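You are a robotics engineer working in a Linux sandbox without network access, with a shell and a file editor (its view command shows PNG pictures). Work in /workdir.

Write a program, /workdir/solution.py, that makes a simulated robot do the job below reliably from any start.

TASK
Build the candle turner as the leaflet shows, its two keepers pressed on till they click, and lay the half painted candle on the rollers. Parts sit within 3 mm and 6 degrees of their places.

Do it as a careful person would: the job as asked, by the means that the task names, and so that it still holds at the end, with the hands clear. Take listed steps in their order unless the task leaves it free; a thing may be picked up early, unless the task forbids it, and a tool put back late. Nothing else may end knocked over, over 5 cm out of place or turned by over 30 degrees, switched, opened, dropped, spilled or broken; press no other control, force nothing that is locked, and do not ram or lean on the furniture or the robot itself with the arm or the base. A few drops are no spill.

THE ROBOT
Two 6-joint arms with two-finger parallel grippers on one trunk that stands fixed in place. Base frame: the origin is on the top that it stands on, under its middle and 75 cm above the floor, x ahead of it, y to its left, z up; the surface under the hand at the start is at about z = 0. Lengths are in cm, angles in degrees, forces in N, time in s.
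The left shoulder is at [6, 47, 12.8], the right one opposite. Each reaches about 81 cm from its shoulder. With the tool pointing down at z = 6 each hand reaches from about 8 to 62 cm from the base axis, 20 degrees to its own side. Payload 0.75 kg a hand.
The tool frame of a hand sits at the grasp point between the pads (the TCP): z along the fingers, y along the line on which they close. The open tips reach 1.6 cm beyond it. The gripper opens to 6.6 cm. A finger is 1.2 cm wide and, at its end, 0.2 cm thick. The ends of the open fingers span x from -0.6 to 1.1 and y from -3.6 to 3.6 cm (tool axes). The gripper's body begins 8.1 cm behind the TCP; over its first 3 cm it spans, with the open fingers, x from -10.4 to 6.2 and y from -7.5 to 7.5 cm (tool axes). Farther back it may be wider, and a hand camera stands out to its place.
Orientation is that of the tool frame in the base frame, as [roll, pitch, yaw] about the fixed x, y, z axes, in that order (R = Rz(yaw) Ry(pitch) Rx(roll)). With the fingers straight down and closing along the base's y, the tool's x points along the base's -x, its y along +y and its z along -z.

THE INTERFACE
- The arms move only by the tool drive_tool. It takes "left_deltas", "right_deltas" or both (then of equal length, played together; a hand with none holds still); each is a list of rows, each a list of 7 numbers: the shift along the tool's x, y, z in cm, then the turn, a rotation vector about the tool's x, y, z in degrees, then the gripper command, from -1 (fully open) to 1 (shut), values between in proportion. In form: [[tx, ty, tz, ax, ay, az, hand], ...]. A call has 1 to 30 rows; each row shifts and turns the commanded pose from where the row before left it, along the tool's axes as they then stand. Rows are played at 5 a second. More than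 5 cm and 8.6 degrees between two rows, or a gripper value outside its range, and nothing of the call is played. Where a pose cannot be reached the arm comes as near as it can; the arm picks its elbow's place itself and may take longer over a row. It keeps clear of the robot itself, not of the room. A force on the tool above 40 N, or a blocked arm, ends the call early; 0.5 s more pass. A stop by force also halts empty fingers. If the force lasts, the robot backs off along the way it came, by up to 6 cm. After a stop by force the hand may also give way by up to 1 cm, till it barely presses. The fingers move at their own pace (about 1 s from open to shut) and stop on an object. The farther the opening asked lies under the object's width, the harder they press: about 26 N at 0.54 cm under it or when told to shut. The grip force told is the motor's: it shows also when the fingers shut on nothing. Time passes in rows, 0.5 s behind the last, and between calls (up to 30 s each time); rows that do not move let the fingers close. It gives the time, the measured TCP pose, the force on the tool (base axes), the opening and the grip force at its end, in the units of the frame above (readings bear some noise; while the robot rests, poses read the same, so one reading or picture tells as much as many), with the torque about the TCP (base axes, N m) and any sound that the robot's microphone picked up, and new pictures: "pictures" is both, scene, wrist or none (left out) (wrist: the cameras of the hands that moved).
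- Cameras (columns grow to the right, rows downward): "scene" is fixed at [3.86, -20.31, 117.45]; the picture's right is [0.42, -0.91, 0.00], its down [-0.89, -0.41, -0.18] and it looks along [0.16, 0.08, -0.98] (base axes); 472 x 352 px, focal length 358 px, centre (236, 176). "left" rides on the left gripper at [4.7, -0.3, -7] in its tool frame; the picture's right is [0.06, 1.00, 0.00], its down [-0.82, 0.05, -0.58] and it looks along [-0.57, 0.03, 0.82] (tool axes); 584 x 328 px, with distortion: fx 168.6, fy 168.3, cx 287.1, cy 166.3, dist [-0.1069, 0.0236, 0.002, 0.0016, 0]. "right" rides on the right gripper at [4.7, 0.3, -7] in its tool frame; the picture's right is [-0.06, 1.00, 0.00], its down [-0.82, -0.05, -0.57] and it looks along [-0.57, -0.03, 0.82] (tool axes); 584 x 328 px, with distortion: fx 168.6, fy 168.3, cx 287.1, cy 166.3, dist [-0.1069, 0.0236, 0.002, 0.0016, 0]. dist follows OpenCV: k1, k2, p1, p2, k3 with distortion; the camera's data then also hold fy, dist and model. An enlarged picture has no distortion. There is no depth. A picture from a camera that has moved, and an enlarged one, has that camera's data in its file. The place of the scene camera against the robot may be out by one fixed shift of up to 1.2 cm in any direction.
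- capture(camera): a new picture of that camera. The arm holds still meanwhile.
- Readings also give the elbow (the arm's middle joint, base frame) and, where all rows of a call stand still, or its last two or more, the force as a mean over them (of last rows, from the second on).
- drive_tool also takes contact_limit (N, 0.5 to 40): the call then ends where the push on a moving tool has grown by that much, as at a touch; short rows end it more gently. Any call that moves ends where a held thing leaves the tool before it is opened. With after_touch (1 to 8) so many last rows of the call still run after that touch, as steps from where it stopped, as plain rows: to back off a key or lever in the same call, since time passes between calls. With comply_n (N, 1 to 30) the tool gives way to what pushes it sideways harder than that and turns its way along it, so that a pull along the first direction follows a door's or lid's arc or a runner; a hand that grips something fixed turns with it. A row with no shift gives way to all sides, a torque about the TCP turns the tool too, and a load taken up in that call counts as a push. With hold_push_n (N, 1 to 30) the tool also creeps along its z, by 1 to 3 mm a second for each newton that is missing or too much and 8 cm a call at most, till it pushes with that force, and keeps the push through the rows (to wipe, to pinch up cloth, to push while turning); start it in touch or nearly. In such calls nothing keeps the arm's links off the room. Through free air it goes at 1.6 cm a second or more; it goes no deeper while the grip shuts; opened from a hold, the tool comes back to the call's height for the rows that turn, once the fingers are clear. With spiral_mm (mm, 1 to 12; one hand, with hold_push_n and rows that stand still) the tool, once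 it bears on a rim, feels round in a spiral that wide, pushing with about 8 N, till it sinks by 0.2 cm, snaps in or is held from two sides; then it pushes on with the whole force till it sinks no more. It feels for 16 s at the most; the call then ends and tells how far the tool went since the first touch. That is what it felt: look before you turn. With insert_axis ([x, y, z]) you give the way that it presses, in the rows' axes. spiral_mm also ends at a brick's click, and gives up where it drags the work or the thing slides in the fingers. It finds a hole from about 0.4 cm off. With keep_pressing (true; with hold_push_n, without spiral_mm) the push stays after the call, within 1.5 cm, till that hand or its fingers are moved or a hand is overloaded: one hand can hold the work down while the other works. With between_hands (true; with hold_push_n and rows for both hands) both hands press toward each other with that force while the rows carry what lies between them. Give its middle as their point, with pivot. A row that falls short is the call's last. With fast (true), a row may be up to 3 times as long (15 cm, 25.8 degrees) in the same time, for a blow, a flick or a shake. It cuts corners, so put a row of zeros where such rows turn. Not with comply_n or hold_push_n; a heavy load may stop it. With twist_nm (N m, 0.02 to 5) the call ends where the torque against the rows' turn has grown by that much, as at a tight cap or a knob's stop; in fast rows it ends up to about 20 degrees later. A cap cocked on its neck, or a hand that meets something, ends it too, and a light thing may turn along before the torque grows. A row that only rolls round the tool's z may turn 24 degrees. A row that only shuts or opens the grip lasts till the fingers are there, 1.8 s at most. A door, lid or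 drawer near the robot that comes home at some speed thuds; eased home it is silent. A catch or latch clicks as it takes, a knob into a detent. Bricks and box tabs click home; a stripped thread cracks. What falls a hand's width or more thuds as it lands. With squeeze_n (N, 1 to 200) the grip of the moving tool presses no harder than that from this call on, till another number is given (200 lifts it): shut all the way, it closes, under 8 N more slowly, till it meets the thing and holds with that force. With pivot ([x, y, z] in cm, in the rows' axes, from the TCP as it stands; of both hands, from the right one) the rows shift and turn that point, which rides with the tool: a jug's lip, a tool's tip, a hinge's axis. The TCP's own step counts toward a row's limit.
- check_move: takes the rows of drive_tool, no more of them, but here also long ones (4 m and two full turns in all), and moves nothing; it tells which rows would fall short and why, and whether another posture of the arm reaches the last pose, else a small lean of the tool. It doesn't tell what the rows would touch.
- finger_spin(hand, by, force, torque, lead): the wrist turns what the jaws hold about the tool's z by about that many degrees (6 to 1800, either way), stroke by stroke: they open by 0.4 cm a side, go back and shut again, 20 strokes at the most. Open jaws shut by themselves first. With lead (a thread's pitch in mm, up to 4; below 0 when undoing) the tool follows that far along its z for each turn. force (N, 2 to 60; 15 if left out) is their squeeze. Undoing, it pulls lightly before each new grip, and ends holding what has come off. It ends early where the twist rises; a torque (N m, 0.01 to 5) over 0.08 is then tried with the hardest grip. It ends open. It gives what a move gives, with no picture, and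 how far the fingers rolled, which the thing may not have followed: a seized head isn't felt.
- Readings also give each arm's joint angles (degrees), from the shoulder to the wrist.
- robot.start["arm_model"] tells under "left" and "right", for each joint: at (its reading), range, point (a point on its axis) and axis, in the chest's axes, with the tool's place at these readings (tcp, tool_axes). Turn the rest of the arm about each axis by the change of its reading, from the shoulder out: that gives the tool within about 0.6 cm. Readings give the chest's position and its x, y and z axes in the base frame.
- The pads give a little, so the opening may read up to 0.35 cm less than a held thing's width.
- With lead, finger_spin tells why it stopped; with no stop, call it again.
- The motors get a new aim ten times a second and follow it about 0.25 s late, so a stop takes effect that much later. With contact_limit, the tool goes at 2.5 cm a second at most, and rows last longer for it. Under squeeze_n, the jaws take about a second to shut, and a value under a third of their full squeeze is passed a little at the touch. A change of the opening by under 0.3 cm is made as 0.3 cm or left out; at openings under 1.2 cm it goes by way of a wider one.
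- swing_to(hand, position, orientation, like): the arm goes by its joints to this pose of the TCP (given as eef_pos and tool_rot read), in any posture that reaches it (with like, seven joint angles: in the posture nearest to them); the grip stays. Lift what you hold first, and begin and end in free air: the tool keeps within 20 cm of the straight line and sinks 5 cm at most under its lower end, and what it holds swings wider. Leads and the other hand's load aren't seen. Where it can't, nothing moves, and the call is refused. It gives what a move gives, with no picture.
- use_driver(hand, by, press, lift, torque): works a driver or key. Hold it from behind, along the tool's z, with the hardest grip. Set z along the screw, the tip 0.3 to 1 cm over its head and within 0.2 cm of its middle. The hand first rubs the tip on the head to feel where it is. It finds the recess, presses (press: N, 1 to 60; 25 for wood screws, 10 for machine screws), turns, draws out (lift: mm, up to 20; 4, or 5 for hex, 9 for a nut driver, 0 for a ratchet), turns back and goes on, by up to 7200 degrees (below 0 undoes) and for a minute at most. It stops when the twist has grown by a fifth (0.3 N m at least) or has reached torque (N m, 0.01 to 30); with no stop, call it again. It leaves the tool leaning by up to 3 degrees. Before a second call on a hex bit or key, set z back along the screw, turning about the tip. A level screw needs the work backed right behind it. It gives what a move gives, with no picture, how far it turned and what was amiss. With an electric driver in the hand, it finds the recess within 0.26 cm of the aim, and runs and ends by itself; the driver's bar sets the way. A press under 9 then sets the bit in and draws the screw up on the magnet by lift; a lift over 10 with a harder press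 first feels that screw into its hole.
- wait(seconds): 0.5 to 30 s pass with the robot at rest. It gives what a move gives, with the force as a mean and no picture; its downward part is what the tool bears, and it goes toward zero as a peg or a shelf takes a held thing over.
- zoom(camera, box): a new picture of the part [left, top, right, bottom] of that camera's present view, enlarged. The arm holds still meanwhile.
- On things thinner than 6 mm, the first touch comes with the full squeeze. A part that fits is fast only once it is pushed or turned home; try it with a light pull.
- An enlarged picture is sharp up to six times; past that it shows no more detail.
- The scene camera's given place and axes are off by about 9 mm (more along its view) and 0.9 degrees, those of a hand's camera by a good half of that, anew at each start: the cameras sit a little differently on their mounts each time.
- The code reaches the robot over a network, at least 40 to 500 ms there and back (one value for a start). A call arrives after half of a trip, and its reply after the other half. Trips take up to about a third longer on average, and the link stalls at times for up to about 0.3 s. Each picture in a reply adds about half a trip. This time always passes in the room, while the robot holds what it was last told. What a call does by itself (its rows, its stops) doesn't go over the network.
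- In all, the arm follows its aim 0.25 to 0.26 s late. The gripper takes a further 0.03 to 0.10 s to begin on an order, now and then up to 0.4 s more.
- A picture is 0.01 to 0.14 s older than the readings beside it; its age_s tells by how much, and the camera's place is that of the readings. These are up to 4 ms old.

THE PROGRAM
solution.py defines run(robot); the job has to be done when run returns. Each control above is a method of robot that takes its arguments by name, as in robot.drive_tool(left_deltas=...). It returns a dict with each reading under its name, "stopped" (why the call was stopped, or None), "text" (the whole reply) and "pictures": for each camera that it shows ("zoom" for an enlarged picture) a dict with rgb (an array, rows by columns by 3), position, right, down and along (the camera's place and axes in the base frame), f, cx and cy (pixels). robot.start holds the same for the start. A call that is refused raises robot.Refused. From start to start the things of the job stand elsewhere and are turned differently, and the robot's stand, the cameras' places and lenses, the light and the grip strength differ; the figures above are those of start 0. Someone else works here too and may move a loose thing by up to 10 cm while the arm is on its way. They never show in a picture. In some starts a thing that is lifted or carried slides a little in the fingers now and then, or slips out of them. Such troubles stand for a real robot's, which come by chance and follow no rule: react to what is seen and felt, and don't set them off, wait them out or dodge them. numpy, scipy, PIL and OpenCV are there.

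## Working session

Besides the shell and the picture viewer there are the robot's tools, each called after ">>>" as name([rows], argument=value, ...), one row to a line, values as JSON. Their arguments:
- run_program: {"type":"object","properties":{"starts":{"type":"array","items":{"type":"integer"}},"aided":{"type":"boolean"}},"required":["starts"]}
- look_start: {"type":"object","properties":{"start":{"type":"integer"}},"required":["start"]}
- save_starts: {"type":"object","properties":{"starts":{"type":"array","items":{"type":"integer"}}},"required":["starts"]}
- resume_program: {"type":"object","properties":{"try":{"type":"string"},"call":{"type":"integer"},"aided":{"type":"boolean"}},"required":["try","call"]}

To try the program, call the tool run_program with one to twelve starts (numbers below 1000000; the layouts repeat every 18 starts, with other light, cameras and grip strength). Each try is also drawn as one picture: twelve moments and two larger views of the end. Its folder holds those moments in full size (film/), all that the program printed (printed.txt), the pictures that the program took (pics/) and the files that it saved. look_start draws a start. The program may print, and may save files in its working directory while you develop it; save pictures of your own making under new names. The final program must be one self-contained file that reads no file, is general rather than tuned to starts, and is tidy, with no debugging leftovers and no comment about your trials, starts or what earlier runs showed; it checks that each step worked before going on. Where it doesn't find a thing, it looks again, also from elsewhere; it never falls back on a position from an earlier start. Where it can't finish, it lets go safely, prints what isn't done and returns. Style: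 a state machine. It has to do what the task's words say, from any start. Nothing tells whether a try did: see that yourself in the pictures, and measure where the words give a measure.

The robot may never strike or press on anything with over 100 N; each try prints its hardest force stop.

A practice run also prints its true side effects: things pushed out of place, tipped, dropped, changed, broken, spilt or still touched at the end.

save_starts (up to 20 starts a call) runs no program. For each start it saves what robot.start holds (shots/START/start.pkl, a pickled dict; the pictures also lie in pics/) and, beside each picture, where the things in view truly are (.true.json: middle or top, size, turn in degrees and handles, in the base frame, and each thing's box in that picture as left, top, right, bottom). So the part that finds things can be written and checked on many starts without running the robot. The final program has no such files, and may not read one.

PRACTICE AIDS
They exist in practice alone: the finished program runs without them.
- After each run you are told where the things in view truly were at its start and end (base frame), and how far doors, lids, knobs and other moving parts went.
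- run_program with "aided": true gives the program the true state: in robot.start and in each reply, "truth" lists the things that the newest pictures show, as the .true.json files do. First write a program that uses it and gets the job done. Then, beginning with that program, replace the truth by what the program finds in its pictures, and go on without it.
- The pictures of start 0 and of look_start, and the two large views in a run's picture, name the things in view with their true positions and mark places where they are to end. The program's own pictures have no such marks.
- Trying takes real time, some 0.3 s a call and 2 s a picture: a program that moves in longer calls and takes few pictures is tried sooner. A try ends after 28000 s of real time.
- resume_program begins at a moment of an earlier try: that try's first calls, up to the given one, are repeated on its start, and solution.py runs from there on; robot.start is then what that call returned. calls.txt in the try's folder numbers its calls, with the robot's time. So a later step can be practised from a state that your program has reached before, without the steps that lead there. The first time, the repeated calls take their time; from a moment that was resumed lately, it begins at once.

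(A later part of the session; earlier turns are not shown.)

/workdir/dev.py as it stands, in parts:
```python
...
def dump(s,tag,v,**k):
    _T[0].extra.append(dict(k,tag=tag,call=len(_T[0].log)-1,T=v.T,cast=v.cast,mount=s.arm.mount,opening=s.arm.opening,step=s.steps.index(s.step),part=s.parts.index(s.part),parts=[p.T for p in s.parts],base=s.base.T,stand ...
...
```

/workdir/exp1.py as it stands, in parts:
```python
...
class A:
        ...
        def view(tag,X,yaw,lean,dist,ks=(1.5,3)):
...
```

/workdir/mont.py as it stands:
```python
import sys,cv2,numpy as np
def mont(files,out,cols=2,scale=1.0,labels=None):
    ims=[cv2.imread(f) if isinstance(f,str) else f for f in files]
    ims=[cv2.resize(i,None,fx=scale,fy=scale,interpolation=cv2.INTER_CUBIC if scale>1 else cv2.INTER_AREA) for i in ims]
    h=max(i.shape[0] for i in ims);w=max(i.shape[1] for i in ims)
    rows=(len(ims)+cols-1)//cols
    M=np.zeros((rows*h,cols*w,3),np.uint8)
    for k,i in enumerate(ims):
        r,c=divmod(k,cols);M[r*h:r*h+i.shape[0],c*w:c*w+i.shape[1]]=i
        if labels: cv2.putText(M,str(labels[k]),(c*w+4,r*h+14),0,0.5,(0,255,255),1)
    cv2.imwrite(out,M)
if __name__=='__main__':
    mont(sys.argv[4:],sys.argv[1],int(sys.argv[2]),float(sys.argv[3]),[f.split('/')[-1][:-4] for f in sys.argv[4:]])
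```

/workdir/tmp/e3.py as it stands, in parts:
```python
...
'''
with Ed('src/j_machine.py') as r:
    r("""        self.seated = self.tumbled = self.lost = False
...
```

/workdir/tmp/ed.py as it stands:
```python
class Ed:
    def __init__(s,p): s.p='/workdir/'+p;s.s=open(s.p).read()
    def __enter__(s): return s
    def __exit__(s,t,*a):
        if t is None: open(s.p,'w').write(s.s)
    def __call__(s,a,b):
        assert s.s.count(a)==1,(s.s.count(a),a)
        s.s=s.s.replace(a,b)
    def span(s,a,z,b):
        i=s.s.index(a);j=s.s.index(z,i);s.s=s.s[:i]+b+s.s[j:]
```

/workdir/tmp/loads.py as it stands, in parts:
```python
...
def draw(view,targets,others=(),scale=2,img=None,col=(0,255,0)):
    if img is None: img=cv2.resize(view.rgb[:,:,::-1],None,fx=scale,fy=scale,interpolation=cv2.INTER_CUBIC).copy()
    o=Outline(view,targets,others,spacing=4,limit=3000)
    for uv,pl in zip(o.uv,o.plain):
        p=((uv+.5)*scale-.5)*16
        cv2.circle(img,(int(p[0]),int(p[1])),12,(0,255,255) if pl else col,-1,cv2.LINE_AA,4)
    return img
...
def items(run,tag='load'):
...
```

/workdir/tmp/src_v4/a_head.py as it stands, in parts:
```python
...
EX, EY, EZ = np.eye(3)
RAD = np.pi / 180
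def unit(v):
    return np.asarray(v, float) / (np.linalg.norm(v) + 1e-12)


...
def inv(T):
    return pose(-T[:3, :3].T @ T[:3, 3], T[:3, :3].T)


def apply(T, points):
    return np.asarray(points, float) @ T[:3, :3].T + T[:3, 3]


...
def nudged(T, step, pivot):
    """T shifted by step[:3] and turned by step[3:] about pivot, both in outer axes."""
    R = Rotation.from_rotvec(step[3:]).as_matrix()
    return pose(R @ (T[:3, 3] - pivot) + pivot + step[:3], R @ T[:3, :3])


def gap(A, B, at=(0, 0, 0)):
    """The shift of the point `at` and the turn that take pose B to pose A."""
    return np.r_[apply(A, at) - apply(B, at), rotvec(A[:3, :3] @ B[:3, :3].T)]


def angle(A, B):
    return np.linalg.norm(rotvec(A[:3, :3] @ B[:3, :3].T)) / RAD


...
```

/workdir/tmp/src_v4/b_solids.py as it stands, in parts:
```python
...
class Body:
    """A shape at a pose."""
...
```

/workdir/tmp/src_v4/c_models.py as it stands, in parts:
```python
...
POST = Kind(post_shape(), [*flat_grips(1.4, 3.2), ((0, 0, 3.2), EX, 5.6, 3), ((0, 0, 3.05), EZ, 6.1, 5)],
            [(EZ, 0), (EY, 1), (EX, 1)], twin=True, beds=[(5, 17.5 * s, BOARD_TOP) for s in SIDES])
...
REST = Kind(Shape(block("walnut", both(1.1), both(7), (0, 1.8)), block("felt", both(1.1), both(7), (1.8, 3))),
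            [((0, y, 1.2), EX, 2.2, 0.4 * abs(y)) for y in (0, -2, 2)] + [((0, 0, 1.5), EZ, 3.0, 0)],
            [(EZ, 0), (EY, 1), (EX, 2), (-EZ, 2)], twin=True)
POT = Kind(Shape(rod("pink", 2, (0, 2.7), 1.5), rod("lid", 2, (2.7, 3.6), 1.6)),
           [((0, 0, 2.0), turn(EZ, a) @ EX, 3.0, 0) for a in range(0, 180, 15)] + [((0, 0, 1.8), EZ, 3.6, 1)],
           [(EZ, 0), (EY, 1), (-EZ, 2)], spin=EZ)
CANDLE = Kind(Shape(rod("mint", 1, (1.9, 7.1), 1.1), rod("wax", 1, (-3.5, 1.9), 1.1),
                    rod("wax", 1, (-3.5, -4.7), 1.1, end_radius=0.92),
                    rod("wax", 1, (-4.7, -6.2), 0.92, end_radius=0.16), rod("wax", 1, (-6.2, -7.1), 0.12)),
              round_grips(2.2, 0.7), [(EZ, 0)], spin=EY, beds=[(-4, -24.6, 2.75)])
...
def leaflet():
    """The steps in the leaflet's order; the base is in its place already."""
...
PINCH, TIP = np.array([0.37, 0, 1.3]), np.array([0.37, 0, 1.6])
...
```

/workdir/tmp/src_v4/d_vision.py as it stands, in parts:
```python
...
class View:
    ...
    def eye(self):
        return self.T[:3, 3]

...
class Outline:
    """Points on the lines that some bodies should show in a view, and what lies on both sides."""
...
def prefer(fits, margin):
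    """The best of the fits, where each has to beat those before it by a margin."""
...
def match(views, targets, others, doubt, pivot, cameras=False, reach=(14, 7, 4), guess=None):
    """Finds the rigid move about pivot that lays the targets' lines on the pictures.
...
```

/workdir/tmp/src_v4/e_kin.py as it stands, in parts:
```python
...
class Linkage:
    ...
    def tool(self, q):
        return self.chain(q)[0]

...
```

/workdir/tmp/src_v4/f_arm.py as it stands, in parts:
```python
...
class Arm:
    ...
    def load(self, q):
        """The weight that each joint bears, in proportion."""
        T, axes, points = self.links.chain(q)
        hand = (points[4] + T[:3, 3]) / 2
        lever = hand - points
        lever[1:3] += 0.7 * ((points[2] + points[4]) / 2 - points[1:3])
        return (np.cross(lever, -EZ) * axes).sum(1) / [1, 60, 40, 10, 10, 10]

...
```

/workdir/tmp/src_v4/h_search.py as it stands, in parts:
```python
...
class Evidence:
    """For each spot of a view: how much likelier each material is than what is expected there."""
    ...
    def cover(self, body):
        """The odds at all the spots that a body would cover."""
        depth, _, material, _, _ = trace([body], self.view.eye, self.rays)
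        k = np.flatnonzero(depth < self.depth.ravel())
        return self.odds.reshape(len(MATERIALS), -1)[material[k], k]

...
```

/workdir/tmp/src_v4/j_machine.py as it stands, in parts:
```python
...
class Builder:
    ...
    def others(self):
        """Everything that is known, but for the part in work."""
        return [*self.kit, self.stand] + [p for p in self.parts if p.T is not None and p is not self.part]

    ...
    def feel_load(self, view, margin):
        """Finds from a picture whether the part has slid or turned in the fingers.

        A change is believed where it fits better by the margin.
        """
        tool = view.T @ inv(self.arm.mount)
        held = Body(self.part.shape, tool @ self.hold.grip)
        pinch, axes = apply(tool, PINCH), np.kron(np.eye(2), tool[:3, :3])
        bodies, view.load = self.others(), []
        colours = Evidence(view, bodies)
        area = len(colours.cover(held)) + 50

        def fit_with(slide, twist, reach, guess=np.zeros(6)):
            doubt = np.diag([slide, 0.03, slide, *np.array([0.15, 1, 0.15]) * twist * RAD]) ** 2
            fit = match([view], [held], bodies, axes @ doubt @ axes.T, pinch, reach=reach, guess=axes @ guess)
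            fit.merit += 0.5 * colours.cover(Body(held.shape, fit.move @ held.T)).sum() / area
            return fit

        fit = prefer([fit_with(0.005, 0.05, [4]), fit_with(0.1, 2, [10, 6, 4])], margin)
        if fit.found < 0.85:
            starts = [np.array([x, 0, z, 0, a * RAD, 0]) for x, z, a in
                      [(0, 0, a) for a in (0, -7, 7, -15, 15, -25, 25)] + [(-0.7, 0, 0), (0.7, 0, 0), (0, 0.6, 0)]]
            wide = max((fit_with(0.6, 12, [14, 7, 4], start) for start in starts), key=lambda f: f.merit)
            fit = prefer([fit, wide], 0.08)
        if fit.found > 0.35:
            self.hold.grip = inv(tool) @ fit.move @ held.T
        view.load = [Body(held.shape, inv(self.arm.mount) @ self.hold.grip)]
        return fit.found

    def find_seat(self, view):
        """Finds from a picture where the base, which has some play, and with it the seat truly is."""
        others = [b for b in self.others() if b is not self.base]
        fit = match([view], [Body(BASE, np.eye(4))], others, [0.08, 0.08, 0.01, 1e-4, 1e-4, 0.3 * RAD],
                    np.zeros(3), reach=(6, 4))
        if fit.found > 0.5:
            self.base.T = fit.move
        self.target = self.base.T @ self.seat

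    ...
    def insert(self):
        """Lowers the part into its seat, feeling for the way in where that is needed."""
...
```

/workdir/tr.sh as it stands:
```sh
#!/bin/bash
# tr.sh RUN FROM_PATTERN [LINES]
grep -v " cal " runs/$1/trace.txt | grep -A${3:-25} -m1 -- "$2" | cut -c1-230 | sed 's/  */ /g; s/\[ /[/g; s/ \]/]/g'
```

```bash
cd /workdir; ./tr.sh 027_start126 "== prepare left post" 75 | grep -vE "base " | cut -c1-140 | head -70; grep " cal " runs/027_start126/trace.txt | sed -n 8,22p | cut -c1-100
```

```text
 43 57 == prepare left post 
 43 57 plan right [5.02 17.51 0.9] r[0. -0. -0.] tilt 15 w1.4 open 3.2 seat
 43 57 == approach left post 
 44 60 move r [5. 17.5 12.4] [-0.07 -0.01 -0.06] [-0. 0.1 -0.1] w6.58 [-8. -16. -4.]
 45 60 refine 0.85 [0.01 -0.01 0.] [0. -0.2 0.5] [5.04 17.5 0.9] r[0. -0. 0.] ERR [0.03 -0.01 -0.05] z[-0. 0.] tilt 0
 46 62 move r [5.1 17.5 7.9] [0.07 -0. -0.09] [-0.1 0. -0.1] w3.19 [0. 3. 3.]
 47 62 refine 0.81 [0.01 0.01 0.02] [-0. 0.1 0.] [5.05 17.51 0.92] r[0. -0. 0.] ERR [0.04 0. -0.03] z[0. 0.] tilt 0
 48 64 move r [5.2 17.5 5.4] [0.11 -0.02 -0.02] [-0.1 -0.1 -0.2] w3.19 [2. 2. 4.]
 48 64 == grasp left post 
 49 65 grip w1.32 27.8
 50 67 move r [5.1 17.4 7.8] [-0.03 -0.01 -0.05] [-0.2 0.1 0.1] w1.32 [2. 2. -6.]
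 50 67 == bring left post 
 51 69 move r [1.7 14. 10.8] [0.09 0.01 -0.06] [-0.1 -0. -0.1] w1.32 [8. 15. -0.]
 52 70 move r [1.6 13.9 8.9] [0. -0.12 -0.24] [-0.4 -0.1 -0.] w1.32 [-1. -2. 1.]
 53 70 load 0.40 [-0.28 0.02 0.17] [1.5 23.1 -0.5] vs target [-0.88 5.3 3.14] [-2. 23.1 0.] ERR [0.57 0.02 1.51] z[0.7 2.2] tilt 0
 54 76 move r [-0.1 9.8 8.8] [-0.87 1.43 0.74] [2.8 -0.1 0.5] w1.40 [4. 19. -1.]
 55 76 load 0.52 [0.13 0.01 0.51] [0.7 2.4 -0.7] vs target [-0.8 2.1 2.69] [2.1 1.9 1.3] ERR [-0.05 -0.49 1.3] z[2.1 0.5] tilt 26
 56 79 move r [-0.5 9.8 9.] [-0.95 1.49 0.94] [3.2 -0.3 0.9] w1.40 [3. 19. 2.]
 57 82 move r [-0.6 9.7 8.7] [-1.04 1.43 0.77] [3.4 -0.5 0.7] w1.40 [-0. 8. 8.]
 58 84 move r [-0.6 9.6 8.5] [-1.06 1.32 0.63] [3.1 -0.4 0.3] w1.46 [-0. 8. 11.]
 59 86 move r [-0.6 9.2 7.8] [-1.09 0.86 -0.02] [1.3 0.2 0.5] w1.37 [-2. 8. 9.]
 60 88 move r [-0.6 9.3 7.8] [-1.07 0.95 0.05] [0.9 -0.4 1.1] w1.37 [-2. 8. 9.]
 60 88 == insert left post 
 61 91 move r [-0.4 9.4 7.7] [-0.78 1.07 0.63] [1.5 -0.7 1.6] w1.34 [-1. 9. 14.]
 62 91 load 0.47 [0.07 -0.03 0.02] [-0.1 2.6 0.] vs target [-0.93 1.14 1.34] [1.4 1.8 1.9] ERR [-0.16 -2.04 1.19] z[1.9 0.5] tilt 21
 62 91 miss 1.34 1.34 2.9 fit 0.46 ERR [-0.16 -2.04 1.19] z[1.9 0.5] tilt 21
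 63 93 move r [-0.3 9.4 8.] [0.01 -0.04 -0.4] [-0. 0.6 -1.1] w1.34 [0. 6. -7.]
 63 93 == bring left post tries 1
 64 95 move r [0.4 13.7 10.6] [-0.05 -0.24 -0.36] [-0.7 0.4 0.1] w1.29 [-2. -10. -0.]
 65 95 move r [0.4 13.7 9.2] [-0.06 -0.21 -0.35] [-0.6 0.1 0.2] w1.29 [1. 1. 3.]
 66 95 == reorient left post tries 1
 67 98 move r [0.3 13.7 14.] [-0.08 -0.08 -0.07] [-0.1 0.3 -0.] w1.29 [1. 1. -6.]
 68 103 move r [-6.9 -35.5 24.6] [0.01 0.01 -0.04] [-0. 0. -0.1] w1.29 [6. -0. 4.]
 68 103 == survey left post tries 1
 72 103 == put_back left post tries 1
 72 103 == set_down left post tries 1
 73 108 move r [4.1 -31.5 11.] [-0.05 0.05 -0.19] [0. 0.3 -0.] w1.29 [2. -0. 4.]
 74 109 move r [4.1 -31.6 8.1] [-0.03 -0.05 -0.07] [0.1 0.3 0.2] w1.29 [1. -2. 4.]
 75 109 load 0.54 [-0.07 -0.01 0.71] [-2.3 3.6 2.1] vs target [0.09 0.28 1.94] [0.9 4.9 0.4] ERR [0.28 -2.38 0.38] z[1. -0.3] tilt 24
 76 114 move r [3.9 -31.6 7.2] [0.38 0.23 0.51] [0.6 -0.7 -0.2] w1.29 [1. 1. 12.]
 77 116 move r [4.2 -31.6 7.1] [0.66 0.27 1.1] [0.8 -1.9 -0.1] w1.29 [-0. 4. 24.]
 78 117 grip w3.00 0.1
 79 121 move r [3.4 -31.9 11.3] [0.01 0. -0.01] [0.2 -0.1 -0.] w3.00 [1. 1. -5.]
 80 123 move r [3.3 -31.9 13.8] [-0.07 -0.01 0.04] [-0. -0.1 -0.] w6.58 [1. 0. -5.]
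 80 123 == prepare left post tries 1
 80 123 plan right [5.7 -30.72 0.9] r[-0. 0. 30.] tilt 0 w1.4 open 3.2 seat
 80 123 == approach left post tries 1
 81 126 move r [6.1 -30.5 12.3] [0.03 0.04 -0.05] [0.3 0.1 0.1] w6.58 [-6. -1. -2.]
 82 126 == reorient left post tries 1
 83 128 move r [6.1 -30.6 17.3] [-0.02 -0.03 -0.04] [-0.1 0.4 0.] w6.58 [1. -0. -5.]
 84 131 move r [-6.8 -35.4 24.6] [0.14 0.08 -0.04] [0.1 0. 0.2] w6.58 [5. -0. 3.]
 84 131 == survey left post tries 1
 94 131 search drive roller 1.87 [-10.08 24.71 3.] r[0. -0. -0.] ERR [0.12 0.11 -0.] z[0.3 -0.2] tilt 90
 94 131 search plain roller 2.12 [-4.09 24.16 3.] r[-0. 0. -0.] ERR [0.11 0.06 -0.] z[0.1 -0.1] tilt 90
 94 131 search hand rest 2.21 [-20.85 -9.82 0.] r[0. 0. 11.] ERR [-0.05 0.07 0.] z[-0. 0.] tilt 0
 94 131 search half painted candle 2.03 [-4.06 -24.44 2.75] r[-0. 0. -0.] ERR [-0.06 0.06 -0.05] z[0. -0.1] tilt 90
 94 131 search end post 2.20 [6.63 -27.28 1.] r[0. 0. 29.] ERR [-0.05 0.01 0.05] z[0.1 0.1] tilt 0
 94 131 search axle keeper 1.65 [13. -30.29 0.9] r[-0. -0. 75.] ERR [-0.1 0.01 -0.] z[-0. 0.] tilt 0
 94 131 search axle keeper 1.57 [-0.52 24.73 0.9] r[-0. -0. 82.] ERR [0.08 0.03 -0.] z[-0. 0.] tilt 0
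 94 131 search lacquer pot 1.95 [-21.53 12.16 0.] r[-0. -0. 3.] ERR [-0.03 0.06 0.] z[-0. 0.] tilt 0
 94 131 == choose left post tries 1
 94 131 == prepare left post tries 1
 94 131 plan right [6.63 -27.28 1.] r[0. 0. 29.] tilt 0 w1.4 open 3.2 seat
 94 131 == approach left post tries 1
 95 149 move r [6.9 -27. 12.5] [-0.05 0.16 -0.] [0.1 0.1 -0.2] w6.58 [-7. -1. -1.]
 96 149 refine 0.86 [0.07 0.06 -0.1] [-0.4 -0.4 1.] [6.73 -27.24 0.9] r[-0. 0. 30.] ERR [0.02 0.07 -0.05] z[-0. 0.] tilt 0
 97 152 move r [7.1 -26.8 7.8] [0.03 0.21 -0.11] [0.2 0.4 0.4] w3.19 [1. 2. 3.]
 98 152 refine 0.77 [0.01 -0.03 0.] [0.4 -0.4 0.4] [6.76 -27.24 0.91] r[0. -0. 30.] ERR [0.03 0.05 -0.04] z[-0. 0.] tilt 0
 99 154 move r [7. -27. 5.4] [-0.02 0.03 -0.05] [0. 0.1 -0.1] w3.19 [1. 0. 3.]
 99 154 == grasp left post tries 1
 39   51   cal 0.83 115 [-0.02 -0.    0.01] [ 0. -0.  0.] 
 43   57   cal 0.86 297 [-0.03  0.   -0.01] [-0.  0. -0.] 
 45   60   cal 0.87 214 [-0.   -0.01  0.07] [ 0.1 -0.1 -0.1] 
 47   62   cal 0.93 171 [ 0.02 -0.01 -0.  ] [-0. -0. -0.] 
 53   70   cal 0.94 149 [-0.    0.01 -0.01] [-0.  0. -0.] 
 55   76   cal 0.69 204 [0.01 0.56 0.19] [0.6 0.1 0.9] 
 62   91   cal 0.21 231 [0. 0. 0.] [0. 0. 0.] FAILED
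 66   95   cal 0.31 307 [0. 0. 0.] [0. 0. 0.] FAILED
 75  109   cal 0.38 221 [0. 0. 0.] [0. 0. 0.] FAILED
 82  126   cal 0.19 245 [0. 0. 0.] [0. 0. 0.] FAILED
 96  149   cal 0.90 241 [0.03 0.07 0.06] [ 0.5 -0.1 -0.1] 
 98  152   cal 0.92 153 [-0.04 -0.05  0.02] [ 0.1 -0.  -0. ] 
104  163   cal 0.74 143 [-0.06 -0.25 -0.13] [-0.4  0.1  0. ] 
106  166   cal 0.83 113 [-0.01 -0.03 -0.01] [-0.2  0.  -0.1] 
111  172   cal 0.93 76 [ 0.01 -0.01 -0.01] [-0.2 -0.   0. ] 
```

```bash
cd /workdir; python3 mont.py tmp/m.png 2 0.8 runs/027_start126/ov053_load.jpg runs/027_start126/ov055_load.jpg runs/027_start126/ov075_load.jpg; cat tmp/loads.py
```

```text
"""in-hand dumps: items(run) yields (builder-like, view, dump)"""
import sys,os,pickle,glob;sys.path.insert(0,'/workdir')
import replay,numpy as np,cv2
def program():
    g={};exec(compile(''.join(open(f).read() for f in sorted(glob.glob('/workdir/src/*.py'))),'sol','exec'),g);return g
g=program();globals().update({k:v for k,v in g.items() if not k.startswith('__') and k!='run'})
np.set_printoptions(suppress=True,linewidth=200,precision=2)
def draw(view,targets,others=(),scale=2,img=None,col=(0,255,0)):
    if img is None: img=cv2.resize(view.rgb[:,:,::-1],None,fx=scale,fy=scale,interpolation=cv2.INTER_CUBIC).copy()
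    o=Outline(view,targets,others,spacing=4,limit=3000)
    for uv,pl in zip(o.uv,o.plain):
        p=((uv+.5)*scale-.5)*16
        cv2.circle(img,(int(p[0]),int(p[1])),12,(0,255,255) if pl else col,-1,cv2.LINE_AA,4)
    return img
class O: pass
def items(run,tag='load'):
    d='/workdir/runs/'+run;r=replay.Fake(d);ex=pickle.load(open(d+'/log.pkl','rb'))[1]
    for e in ex:
        if e['tag']!=tag: continue
        def make(e=e):
            v=View(r.fill(e['call'])['pictures']['zoom'],e['T']);v.cast=e['cast']
            b=Builder.__new__(Builder);b.steps=leaflet();b.parts=[Part(s.kind) for s in b.steps]
            for p,T in zip(b.parts,e['parts']): p.T=T
            b.base=Body(BASE,e['base']);b.kit=[Body(BOARD,np.eye(4)),b.base];b.stand=Body(STAND,e['stand'])
            b.step=b.steps[e['step']];b.part=b.parts[e['part']];b.holding=tag=='load' or e.get('holding');b.target=e['target']
            b.arm=O();b.arm.mount=e['mount'];b.arm.tool=v.T@inv(e['mount']);b.arm.opening=e['opening']
            b.hold=O();b.hold.grip=e.get('grip');v.limbs=[Body(finger_shape(e['opening']),inv(e['mount']))]
            return b,v
        yield e,make
```

View /workdir/tmp/m.png

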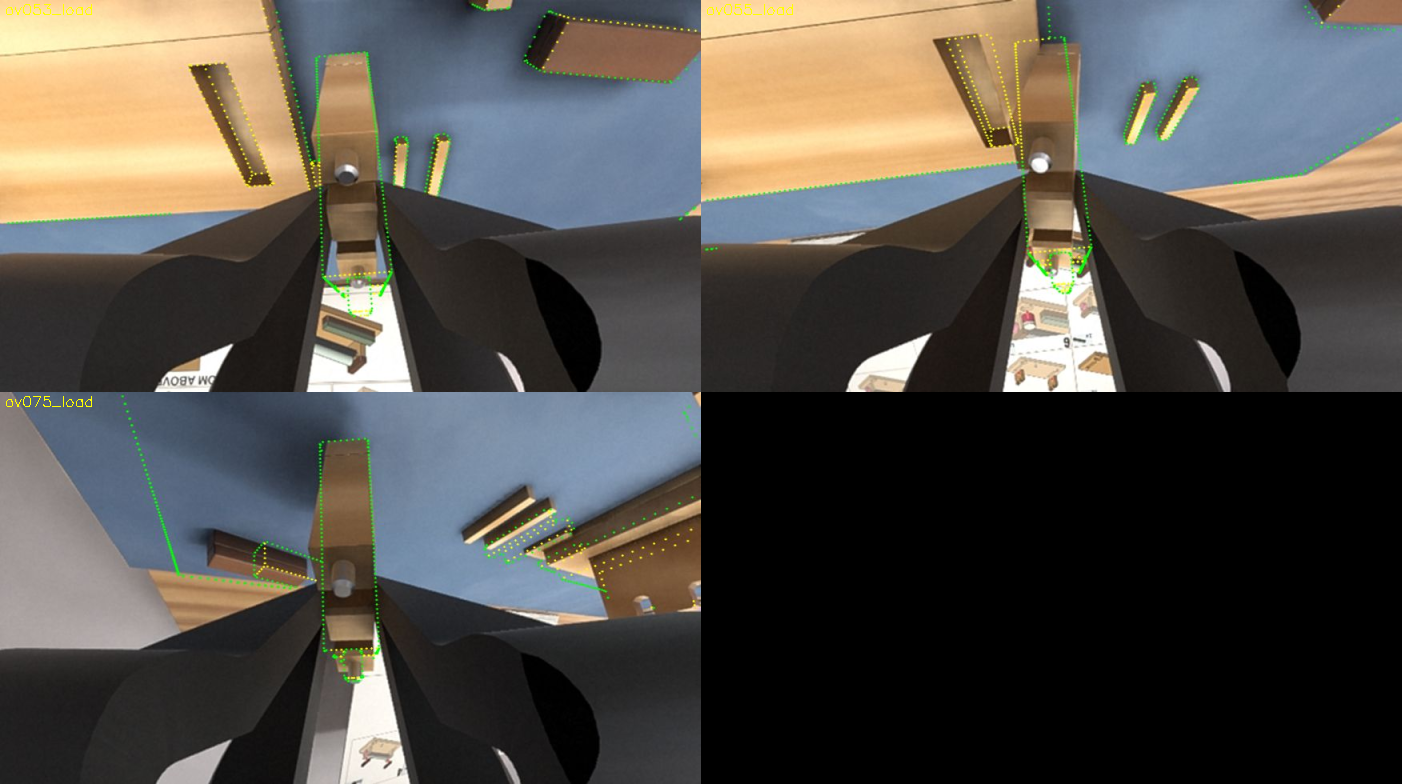

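```bash
cd /workdir && cat > tmp/t_slides.py <<'EOF'
from loads import *
runs=[os.path.basename(d) for p in ('019','020','021','023','024','025','026','027') for d in sorted(glob.glob('/workdir/runs/%s_start*'%p))]
keep=[];n=0
for run in runs:
    try: its=list(items(run))
    except Exception as ex: continue
    for e,make in its:
        t=e.get('truth')
        if not t or 'grip' not in e: continue
        n+=1
        kind=leaflet()[e['part']].kind;tool=e['T']@inv(e['mount'])
        def err(grip):
            T=tool@grip;z=apply(T,kind.shape.corners)[:,2]
            return t['centre']-apply(T,kind.shape.centre)
        a,b=err(e['grip']),err(e['after'])
        if max(np.linalg.norm(a),np.linalg.norm(b))>0.45:
            print(run[:3],run[9:],e['call'],leaflet()[e['step']].name,'before',a,'after',b,'turn %.0f'%angle(e['grip'],e['after']),'tilt',t['tilt'])
print(n)
EOF
cd tmp && python3 t_slides.py | cut -c1-130 | sed 's/  */ /g' > slides.txt; wc -l slides.txt; awk '{k=$1" "$2" "$4$5; if(c[k]++<2) print}' slides.txt | head -60
```

```text
105 slides.txt
019 42 31 right post before [-0. 0.04 -0.5 ] after [-0.05 0.04 0.05] turn 1 tilt 0
019 46 33 right post before [ 0.06 0.07 -0.57] after [ 0.13 0.06 -0.06] turn 2 tilt 1
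019 51 264 candle before [-0.01 -2.38 0.12] after [ 0. -1.58 -0.06] turn 2 tilt 90
019 51 266 candle before [-0.04 -1.62 -0.09] after [-0.03 -0.16 -0.03] turn 1 tilt 91
021 42 52 left post before [-0.05 0.01 -0.7 ] after [ 0.01 0.01 -0.15] turn 1 tilt 0
021 48 31 right post before [-0.05 -0.01 -0.6 ] after [-0.02 -0.01 -0.08] turn 1 tilt 1
021 48 42 right post before [ 0.08 -0.06 -0.76] after [ 0.1 -0.07 -0.05] turn 1 tilt 1
021 57 77 left post before [-0.16 0.03 -0.91] after [-0. 0.01 -0.01] turn 1 tilt 1
021 57 79 left post before [ 0.1 1.44 -1.04] after [ 0.03 1.47 -0.92] turn 1 tilt 2
021 62 80 left post before [-0.13 -0.06 -1.19] after [-0.07 -0.01 -0.17] turn 1 tilt 3
021 63 87 left post before [ 0.03 0.09 -0.46] after [ 0.06 0.04 -0.11] turn 0 tilt 1
021 63 258 hand rest before [0.01 0.14 0.18] after [ 0. -0.36 0.32] turn 0 tilt 1
021 63 263 hand rest before [-0.01 -0.39 0.34] after [-0.02 -0.39 0.34] turn 0 tilt 0
023 57 105 drive roller before [-0.06 -0.12 -0.03] after [-0.06 0.49 0.06] turn 2 tilt 90
023 72 31 right post before [-0.02 -0.02 -0.5 ] after [ 0.01 -0.03 -0.13] turn 0 tilt 0
023 74 78 left post before [-0.1 0.02 -0.6 ] after [-0.01 0.02 -0.17] turn 1 tilt 0
023 75 111 drive roller before [ 0.02 -0.02 0.05] after [-0. 0.64 0.06] turn 1 tilt 90
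023 82 76 left post before [-0.06 0.06 -0.83] after [-0.03 0.05 0. ] turn 1 tilt 1
023 84 76 left post before [-0.11 0.03 -1.02] after [ 0.02 0.02 -0.14] turn 0 tilt 0
024 82 31 right post before [-0.02 0.02 -1.28] after [-0. -0.01 -0.71] turn 1 tilt 1
024 82 33 right post before [ 0.02 0.03 -0.69] after [0.02 0.04 0.06] turn 1 tilt 0
024 82 136 plain roller before [ 0.05 -0.1 0.15] after [0.04 0.54 0.11] turn 2 tilt 91
025 102 227 hand rest before [ 0. -0.35 0.27] after [-0.01 -0.35 0.3 ] turn 1 tilt 0
025 102 231 hand rest before [ 0. -0.39 0.32] after [-0. -0.38 0.33] turn 0 tilt 1
025 104 275 hand rest before [ 0.02 0.11 -1.84] after [0.02 0.15 0.15] turn 1 tilt 0
025 107 217 hand rest before [-0.03 0.15 0.06] after [-0.04 -0.38 0.3 ] turn 1 tilt 0
025 107 219 hand rest before [-0.02 -0.39 0.32] after [-0.02 -0.38 0.35] turn 1 tilt 1
025 108 67 left post before [ 0.06 0.05 -1.31] after [ 0.02 0.06 -0.59] turn 3 tilt 1
025 108 69 left post before [ 0.01 -0.03 -0.51] after [ 0.02 -0.03 -0.05] turn 5 tilt 4
025 108 180 hand rest before [-0.01 -0.17 0.16] after [ 0. -0.5 0.13] turn 1 tilt 1
025 108 184 hand rest before [ 0.08 -0.48 0.37] after [ 0.05 -0.47 0.34] turn 1 tilt 1
025 111 31 right post before [-0.05 0.03 -1.39] after [-0.02 0.04 -0.21] turn 1 tilt 2
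026 112 75 left post before [-0.14 0.02 -3.63] after [-0.14 0.02 -3.63] turn 0 tilt 0
026 113 31 right post before [ 0.02 0.02 -1.02] after [ 0.02 0.02 -0.01] turn 1 tilt 1
026 113 36 right post before [ 0.12 0.04 -2.13] after [ 0.01 0.03 -0.03] turn 6 tilt 0
026 113 95 left post before [-0.02 0.06 -0.68] after [ 0.01 0.06 -0.12] turn 4 tilt 4
026 114 113 left post before [-0.03 0.04 -2.58] after [-0.36 0.04 -2.34] turn 29 tilt 1
026 115 78 left post before [ 0.03 -0.05 -2.54] after [-0.03 -0.03 -2.53] turn 2 tilt 1
026 116 107 left post before [-0.73 1.5 -1.92] after [-0.73 1.5 -1.92] turn 0 tilt 30
026 117 97 left post before [ 0.02 0.09 -2.27] after [ 0.06 -0.04 -2.17] turn 11 tilt 1
026 118 79 left post before [ 0.06 -0.04 -2.75] after [-0.05 0.11 -2.43] turn 9 tilt 0
026 118 105 left post before [-0.05 -0.02 -0.59] after [-0.08 -0.02 -0.02] turn 1 tilt 1
026 119 33 right post before [ 0.02 -0.05 -2.58] after [-0.27 -0.05 -0.42] turn 6 tilt 1
026 119 36 right post before [-0.4 0.01 -0.41] after [-0.08 0.01 -0.02] turn 5 tilt 6
026 119 79 left post before [-0.05 -0.29 -1.13] after [-0.04 0.19 -0.77] turn 1 tilt 178
026 120 55 right post before [-0.02 -0. -3.12] after [-0.02 -0. -3.12] turn 0 tilt 1
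026 120 122 left post before [-0.08 0.25 -2.34] after [-0.08 0.25 -2.34] turn 0 tilt 0
026 121 70 left post before [-0.18 0.01 -2.67] after [-0.18 0.01 -2.67] turn 0 tilt 0
027 126 31 right post before [-0.03 0.04 -1.39] after [-0.01 0.04 0. ] turn 0 tilt 0
027 126 53 left post before [-0.11 0. -1.59] after [-0.57 -0.02 -1.51] turn 23 tilt 0
027 126 55 left post before [ 0.28 0.56 -1.79] after [ 0.05 0.49 -1.3 ] turn 3 tilt 26
027 128 64 left post before [-0. -0. -0.86] after [ 0.02 -0.03 -0.12] turn 0 tilt 1
027 128 108 drive roller before [ 0.03 -0.07 0.07] after [0.03 0.52 0.05] turn 1 tilt 90
027 129 114 drive roller before [ 0.06 -0.06 -0.04] after [0.06 0.49 0.07] turn 2 tilt 90
027 129 134 plain roller before [-0.01 0.04 0.08] after [0.01 0.67 0.07] turn 0 tilt 90
1920
```

```bash
cd /workdir && cat > tmp/mkbench.py <<'EOF'
from loads import *
runs=[os.path.basename(d) for p in ('019','021','023','024','025','026','027') for d in sorted(glob.glob('/workdir/runs/%s_start*'%p))]
rng=np.random.default_rng(0);out=[]
for run in runs:
    try: its=list(items(run))
    except Exception as ex: continue
    for e,make in its:
        t=e.get('truth')
        if not t or 'grip' not in e: continue
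        kind=leaflet()[e['part']].kind;tool=e['T']@inv(e['mount'])
        a,b=(t['centre']-apply(tool@G,kind.shape.centre) for G in (e['grip'],e['after']))
        if abs(a[1])>0.4 and kind is POST or run in('021_start57','027_start126') and e['call']>(77 if '57' in run else 53) and e['step']==1: continue
        cls='slid' if np.linalg.norm(a)>0.45 and (abs(a[2])>0.45 or kind is CANDLE) else 'wrong' if np.linalg.norm(b)>0.45 else 'plain' if rng.random()<0.16 else None
        if cls:
            try: make()
            except Exception: continue
            out.append((run,e['call'],cls))
pickle.dump(out,open('bench.pkl','wb'));print({c:sum(o[2]==c for o in out) for c in('slid','wrong','plain')})
EOF
cat > tmp/bench.py <<'EOF'
from loads import *
import multiprocessing as mp,time
cv2.setNumThreads(1)
B=pickle.load(open('bench.pkl','rb'))
def work(run):
    want={c:k for r,c,k in B if r==run and k in (sys.argv[1:] or ['slid','wrong','plain'])};out=[]
    for e,make in items(run):
        if e['call'] in want:
            b,v=make();t=time.time();found=b.feel_load(v,e.get('margin',0.04));t=time.time()-t
            T=b.arm.tool@b.hold.grip;kind=b.part.kind
            err=apply(T,kind.shape.centre)-e['truth']['centre']
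            up=T[2,2] if kind.spin is not EY else T[2,1];tilt=np.arccos(np.clip(up,-1,1))/RAD
            dt=abs(tilt-e['truth']['tilt']) if kind in(POST,REST,POT) else 0
            out.append((run,e['call'],want[e['call']],b.step.name,found,err,dt,t,np.linalg.norm(apply(b.arm.tool@e['grip'],kind.shape.centre)-e['truth']['centre'])))
    return out
if __name__=='__main__':
    with mp.Pool(2) as p: R=sum(p.map(work,sorted({b[0] for b in B}),1),[])
    pickle.dump(R,open('bench_out.pkl','wb'))
    for c in('slid','wrong','plain'):
        r=[x for x in R if x[2]==c]
        if r: e=np.array([np.linalg.norm(x[5]) for x in r]);print(c,len(r),'median %.3f mean %.3f >0.3: %d >0.6: %d tilt>4: %d time %.2f'%(np.median(e),e.mean(),(e>.3).sum(),(e>.6).sum(),sum(x[6]>4 for x in r),np.mean([x[7] for x in r])))
    for x in R:
        if np.linalg.norm(x[5])>0.6 or x[6]>6: print(' ',x[0][:3],x[0][9:],x[1],x[2],x[3],'found %.2f'%x[4],x[5],'dtilt %.0f'%x[6],'slide %.1f'%x[8])
EOF
cd tmp && export OMP_NUM_THREADS=1 OPENBLAS_NUM_THREADS=1 && python3 mkbench.py && time python3 bench.py | sed 's/  */ /g' | head -4
```

```text
{'slid': 38, 'wrong': 23, 'plain': 288}
slid 38 median 0.167 mean 0.798 >0.3: 15 >0.6: 12 tilt>4: 7 time 0.28
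wrong 23 median 0.519 mean 0.532 >0.3: 23 >0.6: 2 tilt>4: 0 time 0.19
plain 288 median 0.105 mean 0.120 >0.3: 7 >0.6: 0 tilt>4: 0 time 0.22
 019 51 264 slid candle found 0.39 [-0. 1.58 0.06] dtilt 0 slide 2.4
real	0m43.010s
user	1m19.720s
sys	0m3.281s
```

```bash
cd /workdir && cat > tmp/e4.py <<'EOF'
import sys;sys.path.insert(0,'/workdir/tmp')
from ed import Ed
with Ed('src/j_machine.py') as r:
    r.span("        tool = view.T @ inv(self.arm.mount)\n        held =","    def find_seat",'''        tool, shape = view.T @ inv(self.arm.mount), self.part.shape
        pinch, axes = apply(tool, PINCH), np.kron(np.eye(2), tool[:3, :3])
        bodies, view.load = self.others(), []
        colours = Evidence(view, bodies)
        area = len(colours.cover(Body(shape, tool @ self.hold.grip))) + 50

        def fit_with(slide, twist, reach, shift=np.zeros(3), swing=0):
            held = Body(shape, nudged(tool @ self.hold.grip, np.r_[shift, swing * RAD * tool[:3, 1]], pinch))
            doubt = np.diag([slide, 0.03, slide, *np.array([0.15, 1, 0.15]) * twist * RAD]) ** 2
            fit = match([view], [held], bodies, axes @ doubt @ axes.T, pinch, reach=reach)
            fit.T = fit.move @ held.T
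            fit.merit += 0.5 * colours.cover(Body(shape, fit.T)).sum() / area
            return fit

        fit = prefer([fit_with(0.005, 0.05, [4]), fit_with(0.1, 2, [10, 6, 4])], margin)
        if fit.found < 0.85:
            level = unit(np.cross(tool[:3, 1], EZ))
            down = np.cross(tool[:3, 1], level)
            shifts = [d * down for d in np.arange(0.4, 3.7, 0.4)] + [d * level for d in np.arange(-2.8, 3, 0.8)]
            slid = [fit_with(0.25, 2, [10, 6, 4], shift) for shift in shifts]
            swung = [fit_with(0.4, 6, [14, 7, 4], swing=a) for a in (0, -8, 8, -16, 16, -25, 25)]
            fit = prefer([fit, prefer(slid, 0), prefer(swung, 0)], 0.08)
        if fit.found > 0.35:
            self.hold.grip = inv(tool) @ fit.T
        view.load = [Body(shape, inv(self.arm.mount) @ self.hold.grip)]
        return fit.found

''')
EOF
python3 tmp/e4.py; cd tmp && export OMP_NUM_THREADS=1 OPENBLAS_NUM_THREADS=1 && time python3 bench.py | sed 's/  */ /g' | head -40
```

```text
slid 38 median 0.086 mean 0.132 >0.3: 2 >0.6: 1 tilt>4: 1 time 0.59
wrong 23 median 0.519 mean 0.574 >0.3: 21 >0.6: 3 tilt>4: 0 time 0.35
plain 288 median 0.106 mean 0.125 >0.3: 12 >0.6: 0 tilt>4: 2 time 0.42
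 023 75 111 wrong drive roller found 0.87 [-0.01 -1.83 0.03] dtilt 0 slide 0.1
 023 78 222 plain lacquer pot found 0.62 [-0.06 0.02 0.13] dtilt 6 slide 0.1
 024 74 38 plain right post found 0.48 [ 0.42 -0.05 -0.36] dtilt 7 slide 0.1
 026 119 79 slid left post found 0.37 [ 0.03 -0.09 0.69] dtilt 176 slide 1.2
 027 128 108 wrong drive roller found 0.90 [-0.03 -0.99 0.01] dtilt 0 slide 0.1
 027 129 134 wrong plain roller found 0.80 [-0.01 -0.62 -0.12] dtilt 0 slide 0.1
real	1m20.759s
user	2m30.412s
sys	0m5.258s
```

```bash
cd /workdir/tmp && cat > t_show.py <<'EOF'
from loads import *
ims=[]
for a in sys.argv[1:]:
    run,call=a.split(':')
    for e,make in items(run):
        if e['call']==int(call):
            b,v=make();sh=b.part.shape;T0=b.arm.tool@b.hold.grip
            f=b.feel_load(v,e.get('margin',0.04));T=b.arm.tool@b.hold.grip;v.load=[]
            im=draw(v,[Body(sh,T0)],b.others(),1.3,col=(0,0,255));im=draw(v,[Body(sh,T)],b.others(),1.3,im)
            cv2.putText(im,a,(5,15),0,0.5,(0,255,255));ims.append(im);print(a,f,e['margin'],gap(T,T0,sh.centre)[:3],gap(T,T0)[3:]/RAD)
ims+=[0*ims[0]]*(len(ims)%2)
H=min(i.shape[0] for i in ims);W=min(i.shape[1] for i in ims)
cv2.imwrite('m.png',np.vstack([np.hstack([i[:H,:W] for i in ims[k:k+2]]) for k in range(0,len(ims),2)]))
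EOF
python3 t_show.py 023_start75:111 027_start128:108 025_start107:217 027_start129:134
```

```text
023_start75:111 0.870596358283636 0.08 [ 0.02 -1.84  0.08] [ 1.9   0.01 -0.24]
027_start128:108 0.9034965285671421 0.08 [-0.   -1.07  0.07] [ 1.76  0.   -0.01]
025_start107:217 0.8294263436782713 0.04 [ 0.01  0.03 -0.08] [1.39 0.02 0.08]
027_start129:134 0.8026441480310167 0.08 [-0.02 -0.58 -0.04] [ 0.62 -0.08 -0.04]
```

View /workdir/tmp/m.png

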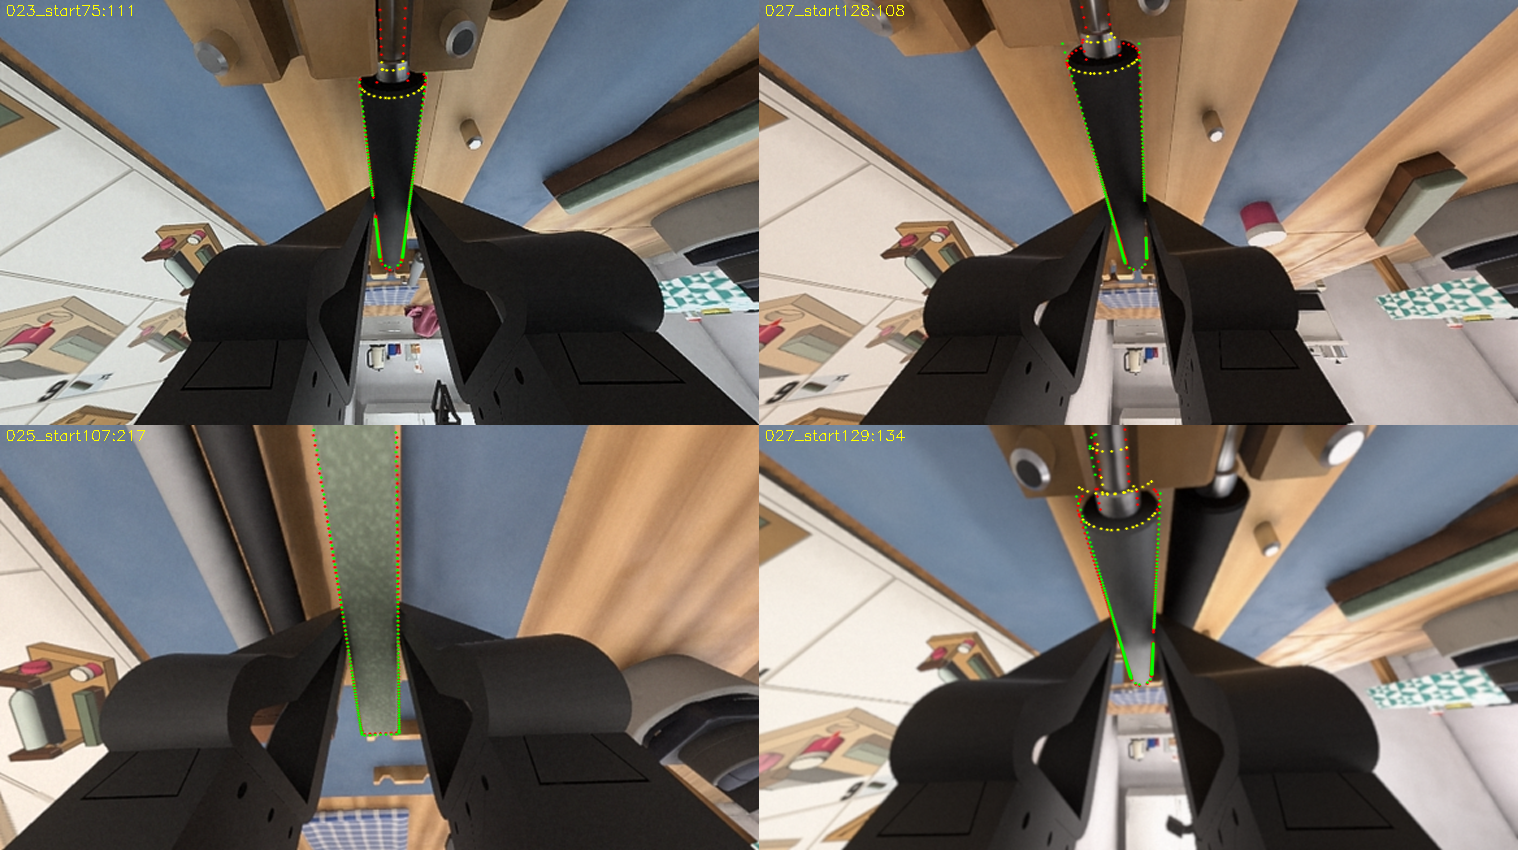

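```bash
cd /workdir && cat > tmp/e5.py <<'EOF'
import sys;sys.path.insert(0,'/workdir/tmp')
from ed import Ed
with Ed('src/j_machine.py') as r:
    r("""        area = len(colours.cover(Body(shape, tool @ self.hold.grip))) + 50
""","""        before = Body(shape, tool @ self.hold.grip)
        area, lines = len(colours.cover(before)) + 50, len(Outline(view, [before], bodies)) + 1
""")
    r("""            held = Body(shape, nudged(tool @ self.hold.grip, np.r_[shift, swing * RAD * tool[:3, 1]], pinch))""",
      """            held = Body(shape, nudged(before.T, np.r_[shift, swing * RAD * tool[:3, 1]], pinch))""")
    r("""            fit.merit += 0.5 * colours.cover(Body(shape, fit.T)).sum() / area
""","""            after = Body(shape, fit.T)
            fit.merit *= min(len(Outline(view, [after], bodies)) / lines, 1) ** POW
            fit.merit += 0.5 * colours.cover(after).sum() / area - PEN * np.linalg.norm(gap(fit.T, before.T, shape.centre)[:2])
""")
EOF
python3 tmp/e5.py; cd tmp && export OMP_NUM_THREADS=1 OPENBLAS_NUM_THREADS=1; for c in "1 0" "0.5 0.06"; do set -- $c; echo "POW=$1;PEN=$2" > ../src/k_tmp.py; echo "== $c"; python3 bench.py | sed 's/  */ /g' | head -12; done; rm ../src/k_tmp.py
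```

```text
== 1 0
slid 38 median 0.087 mean 0.134 >0.3: 2 >0.6: 1 tilt>4: 1 time 0.68
wrong 23 median 0.511 mean 0.452 >0.3: 18 >0.6: 1 tilt>4: 0 time 0.41
plain 288 median 0.106 mean 0.125 >0.3: 9 >0.6: 2 tilt>4: 1 time 0.48
 019 52 271 plain hand rest found 0.90 [ 0.03 0.9 -0.32] dtilt 2 slide 0.1
 023 75 111 wrong drive roller found 0.85 [-0. -1.07 0. ] dtilt 0 slide 0.1
 023 78 222 plain lacquer pot found 0.62 [-0.06 0.02 0.13] dtilt 6 slide 0.1
 023 84 206 plain hand rest found 0.88 [-0.02 0.67 -0.33] dtilt 2 slide 0.3
 026 119 79 slid left post found 0.37 [ 0.03 -0.09 0.69] dtilt 176 slide 1.2
== 0.5 0.06
slid 38 median 0.087 mean 0.134 >0.3: 2 >0.6: 1 tilt>4: 1 time 0.70
wrong 23 median 0.519 mean 0.505 >0.3: 19 >0.6: 2 tilt>4: 0 time 0.41
plain 288 median 0.106 mean 0.119 >0.3: 6 >0.6: 0 tilt>4: 1 time 0.50
 023 75 111 wrong drive roller found 0.85 [-0. -1.07 0. ] dtilt 0 slide 0.1
 023 78 222 plain lacquer pot found 0.62 [-0.06 0.02 0.13] dtilt 6 slide 0.1
 026 119 79 slid left post found 0.37 [ 0.03 -0.09 0.69] dtilt 176 slide 1.2
 027 128 108 wrong drive roller found 0.90 [-0.03 -0.99 0.01] dtilt 0 slide 0.1
```

```bash
cd /workdir/tmp && python3 - <<'EOF'
import pickle,numpy as np
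np.set_printoptions(suppress=True,precision=2)
R=pickle.load(open('bench_out.pkl','rb'))
for x in R:
    if np.linalg.norm(x[5])>0.3:
        ex=[e for e in pickle.load(open('/workdir/runs/%s/log.pkl'%x[0],'rb'))[1] if e['tag']=='load' and e['call']==x[1]][0]
        print(x[0][:3],x[0][9:],x[1],x[2],x[3],'m',ex.get('margin'),'f %.2f'%x[4],x[5],'before %.2f'%x[8])
EOF
```

```text
019 36 177 plain hand rest m 0.1 f 0.94 [-0.05  0.29 -0.14] before 0.19
019 52 271 plain hand rest m 0.04 f 0.92 [ 0.03  0.15 -0.26] before 0.11
021 63 263 wrong hand rest m 0.08 f 0.87 [ 0.02  0.39 -0.34] before 0.52
021 63 269 wrong hand rest m 0.1 f 0.92 [-0.07  0.42 -0.28] before 0.38
021 63 278 wrong hand rest m 0.08 f 0.95 [-0.01  0.43 -0.29] before 0.55
023 57 105 wrong drive roller m 0.08 f 0.61 [ 0.06  0.1  -0.52] before 0.13
023 72 179 plain hand rest m 0.04 f 0.88 [ 0.01 -0.06 -0.31] before 0.35
023 75 111 wrong drive roller m 0.08 f 0.85 [-0.   -1.07  0.  ] before 0.06
024 82 162 plain right keeper m 0.04 f 0.90 [ 0.15 -0.03 -0.26] before 0.30
025 102 227 wrong hand rest m 0.08 f 0.95 [ 0.01  0.35 -0.3 ] before 0.44
025 102 231 wrong hand rest m -0.05 f 0.96 [ 0.    0.38 -0.33] before 0.51
025 102 243 wrong hand rest m 0.08 f 0.92 [ 0.02  0.36 -0.29] before 0.46
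025 107 219 wrong hand rest m 0.1 f 0.96 [ 0.02  0.38 -0.35] before 0.50
025 107 225 slid hand rest m 0.08 f 0.92 [-0.02  0.38 -0.46] before 0.60
025 107 229 wrong hand rest m -0.05 f 0.88 [-0.    0.46 -0.37] before 0.62
025 107 231 wrong hand rest m 0.1 f 0.94 [-0.03  0.38 -0.36] before 0.53
025 107 243 wrong hand rest m 0.08 f 0.91 [-0.01  0.4  -0.42] before 0.58
025 108 180 wrong hand rest m 0.1 f 0.91 [-0.    0.41 -0.11] before 0.23
025 108 184 wrong hand rest m 0.08 f 0.95 [-0.05  0.47 -0.34] before 0.61
025 108 188 wrong hand rest m -0.05 f 0.97 [-0.04  0.48 -0.26] before 0.57
025 108 190 wrong hand rest m 0.1 f 0.85 [ 0.01  0.45 -0.31] before 0.55
025 108 198 wrong hand rest m 0.08 f 0.97 [-0.01  0.42 -0.33] before 0.58
025 110 237 plain hand rest m -0.05 f 0.95 [ 0.05  0.11 -0.3 ] before 0.29
025 110 248 plain hand rest m 0.08 f 0.93 [-0.    0.15 -0.27] before 0.31
026 119 79 slid left post m 0.04 f 0.37 [ 0.03 -0.09  0.69] before 1.17
027 128 108 wrong drive roller m 0.08 f 0.90 [-0.03 -0.99  0.01] before 0.10
027 129 114 wrong drive roller m 0.08 f 0.67 [-0.05  0.08 -0.5 ] before 0.09
```

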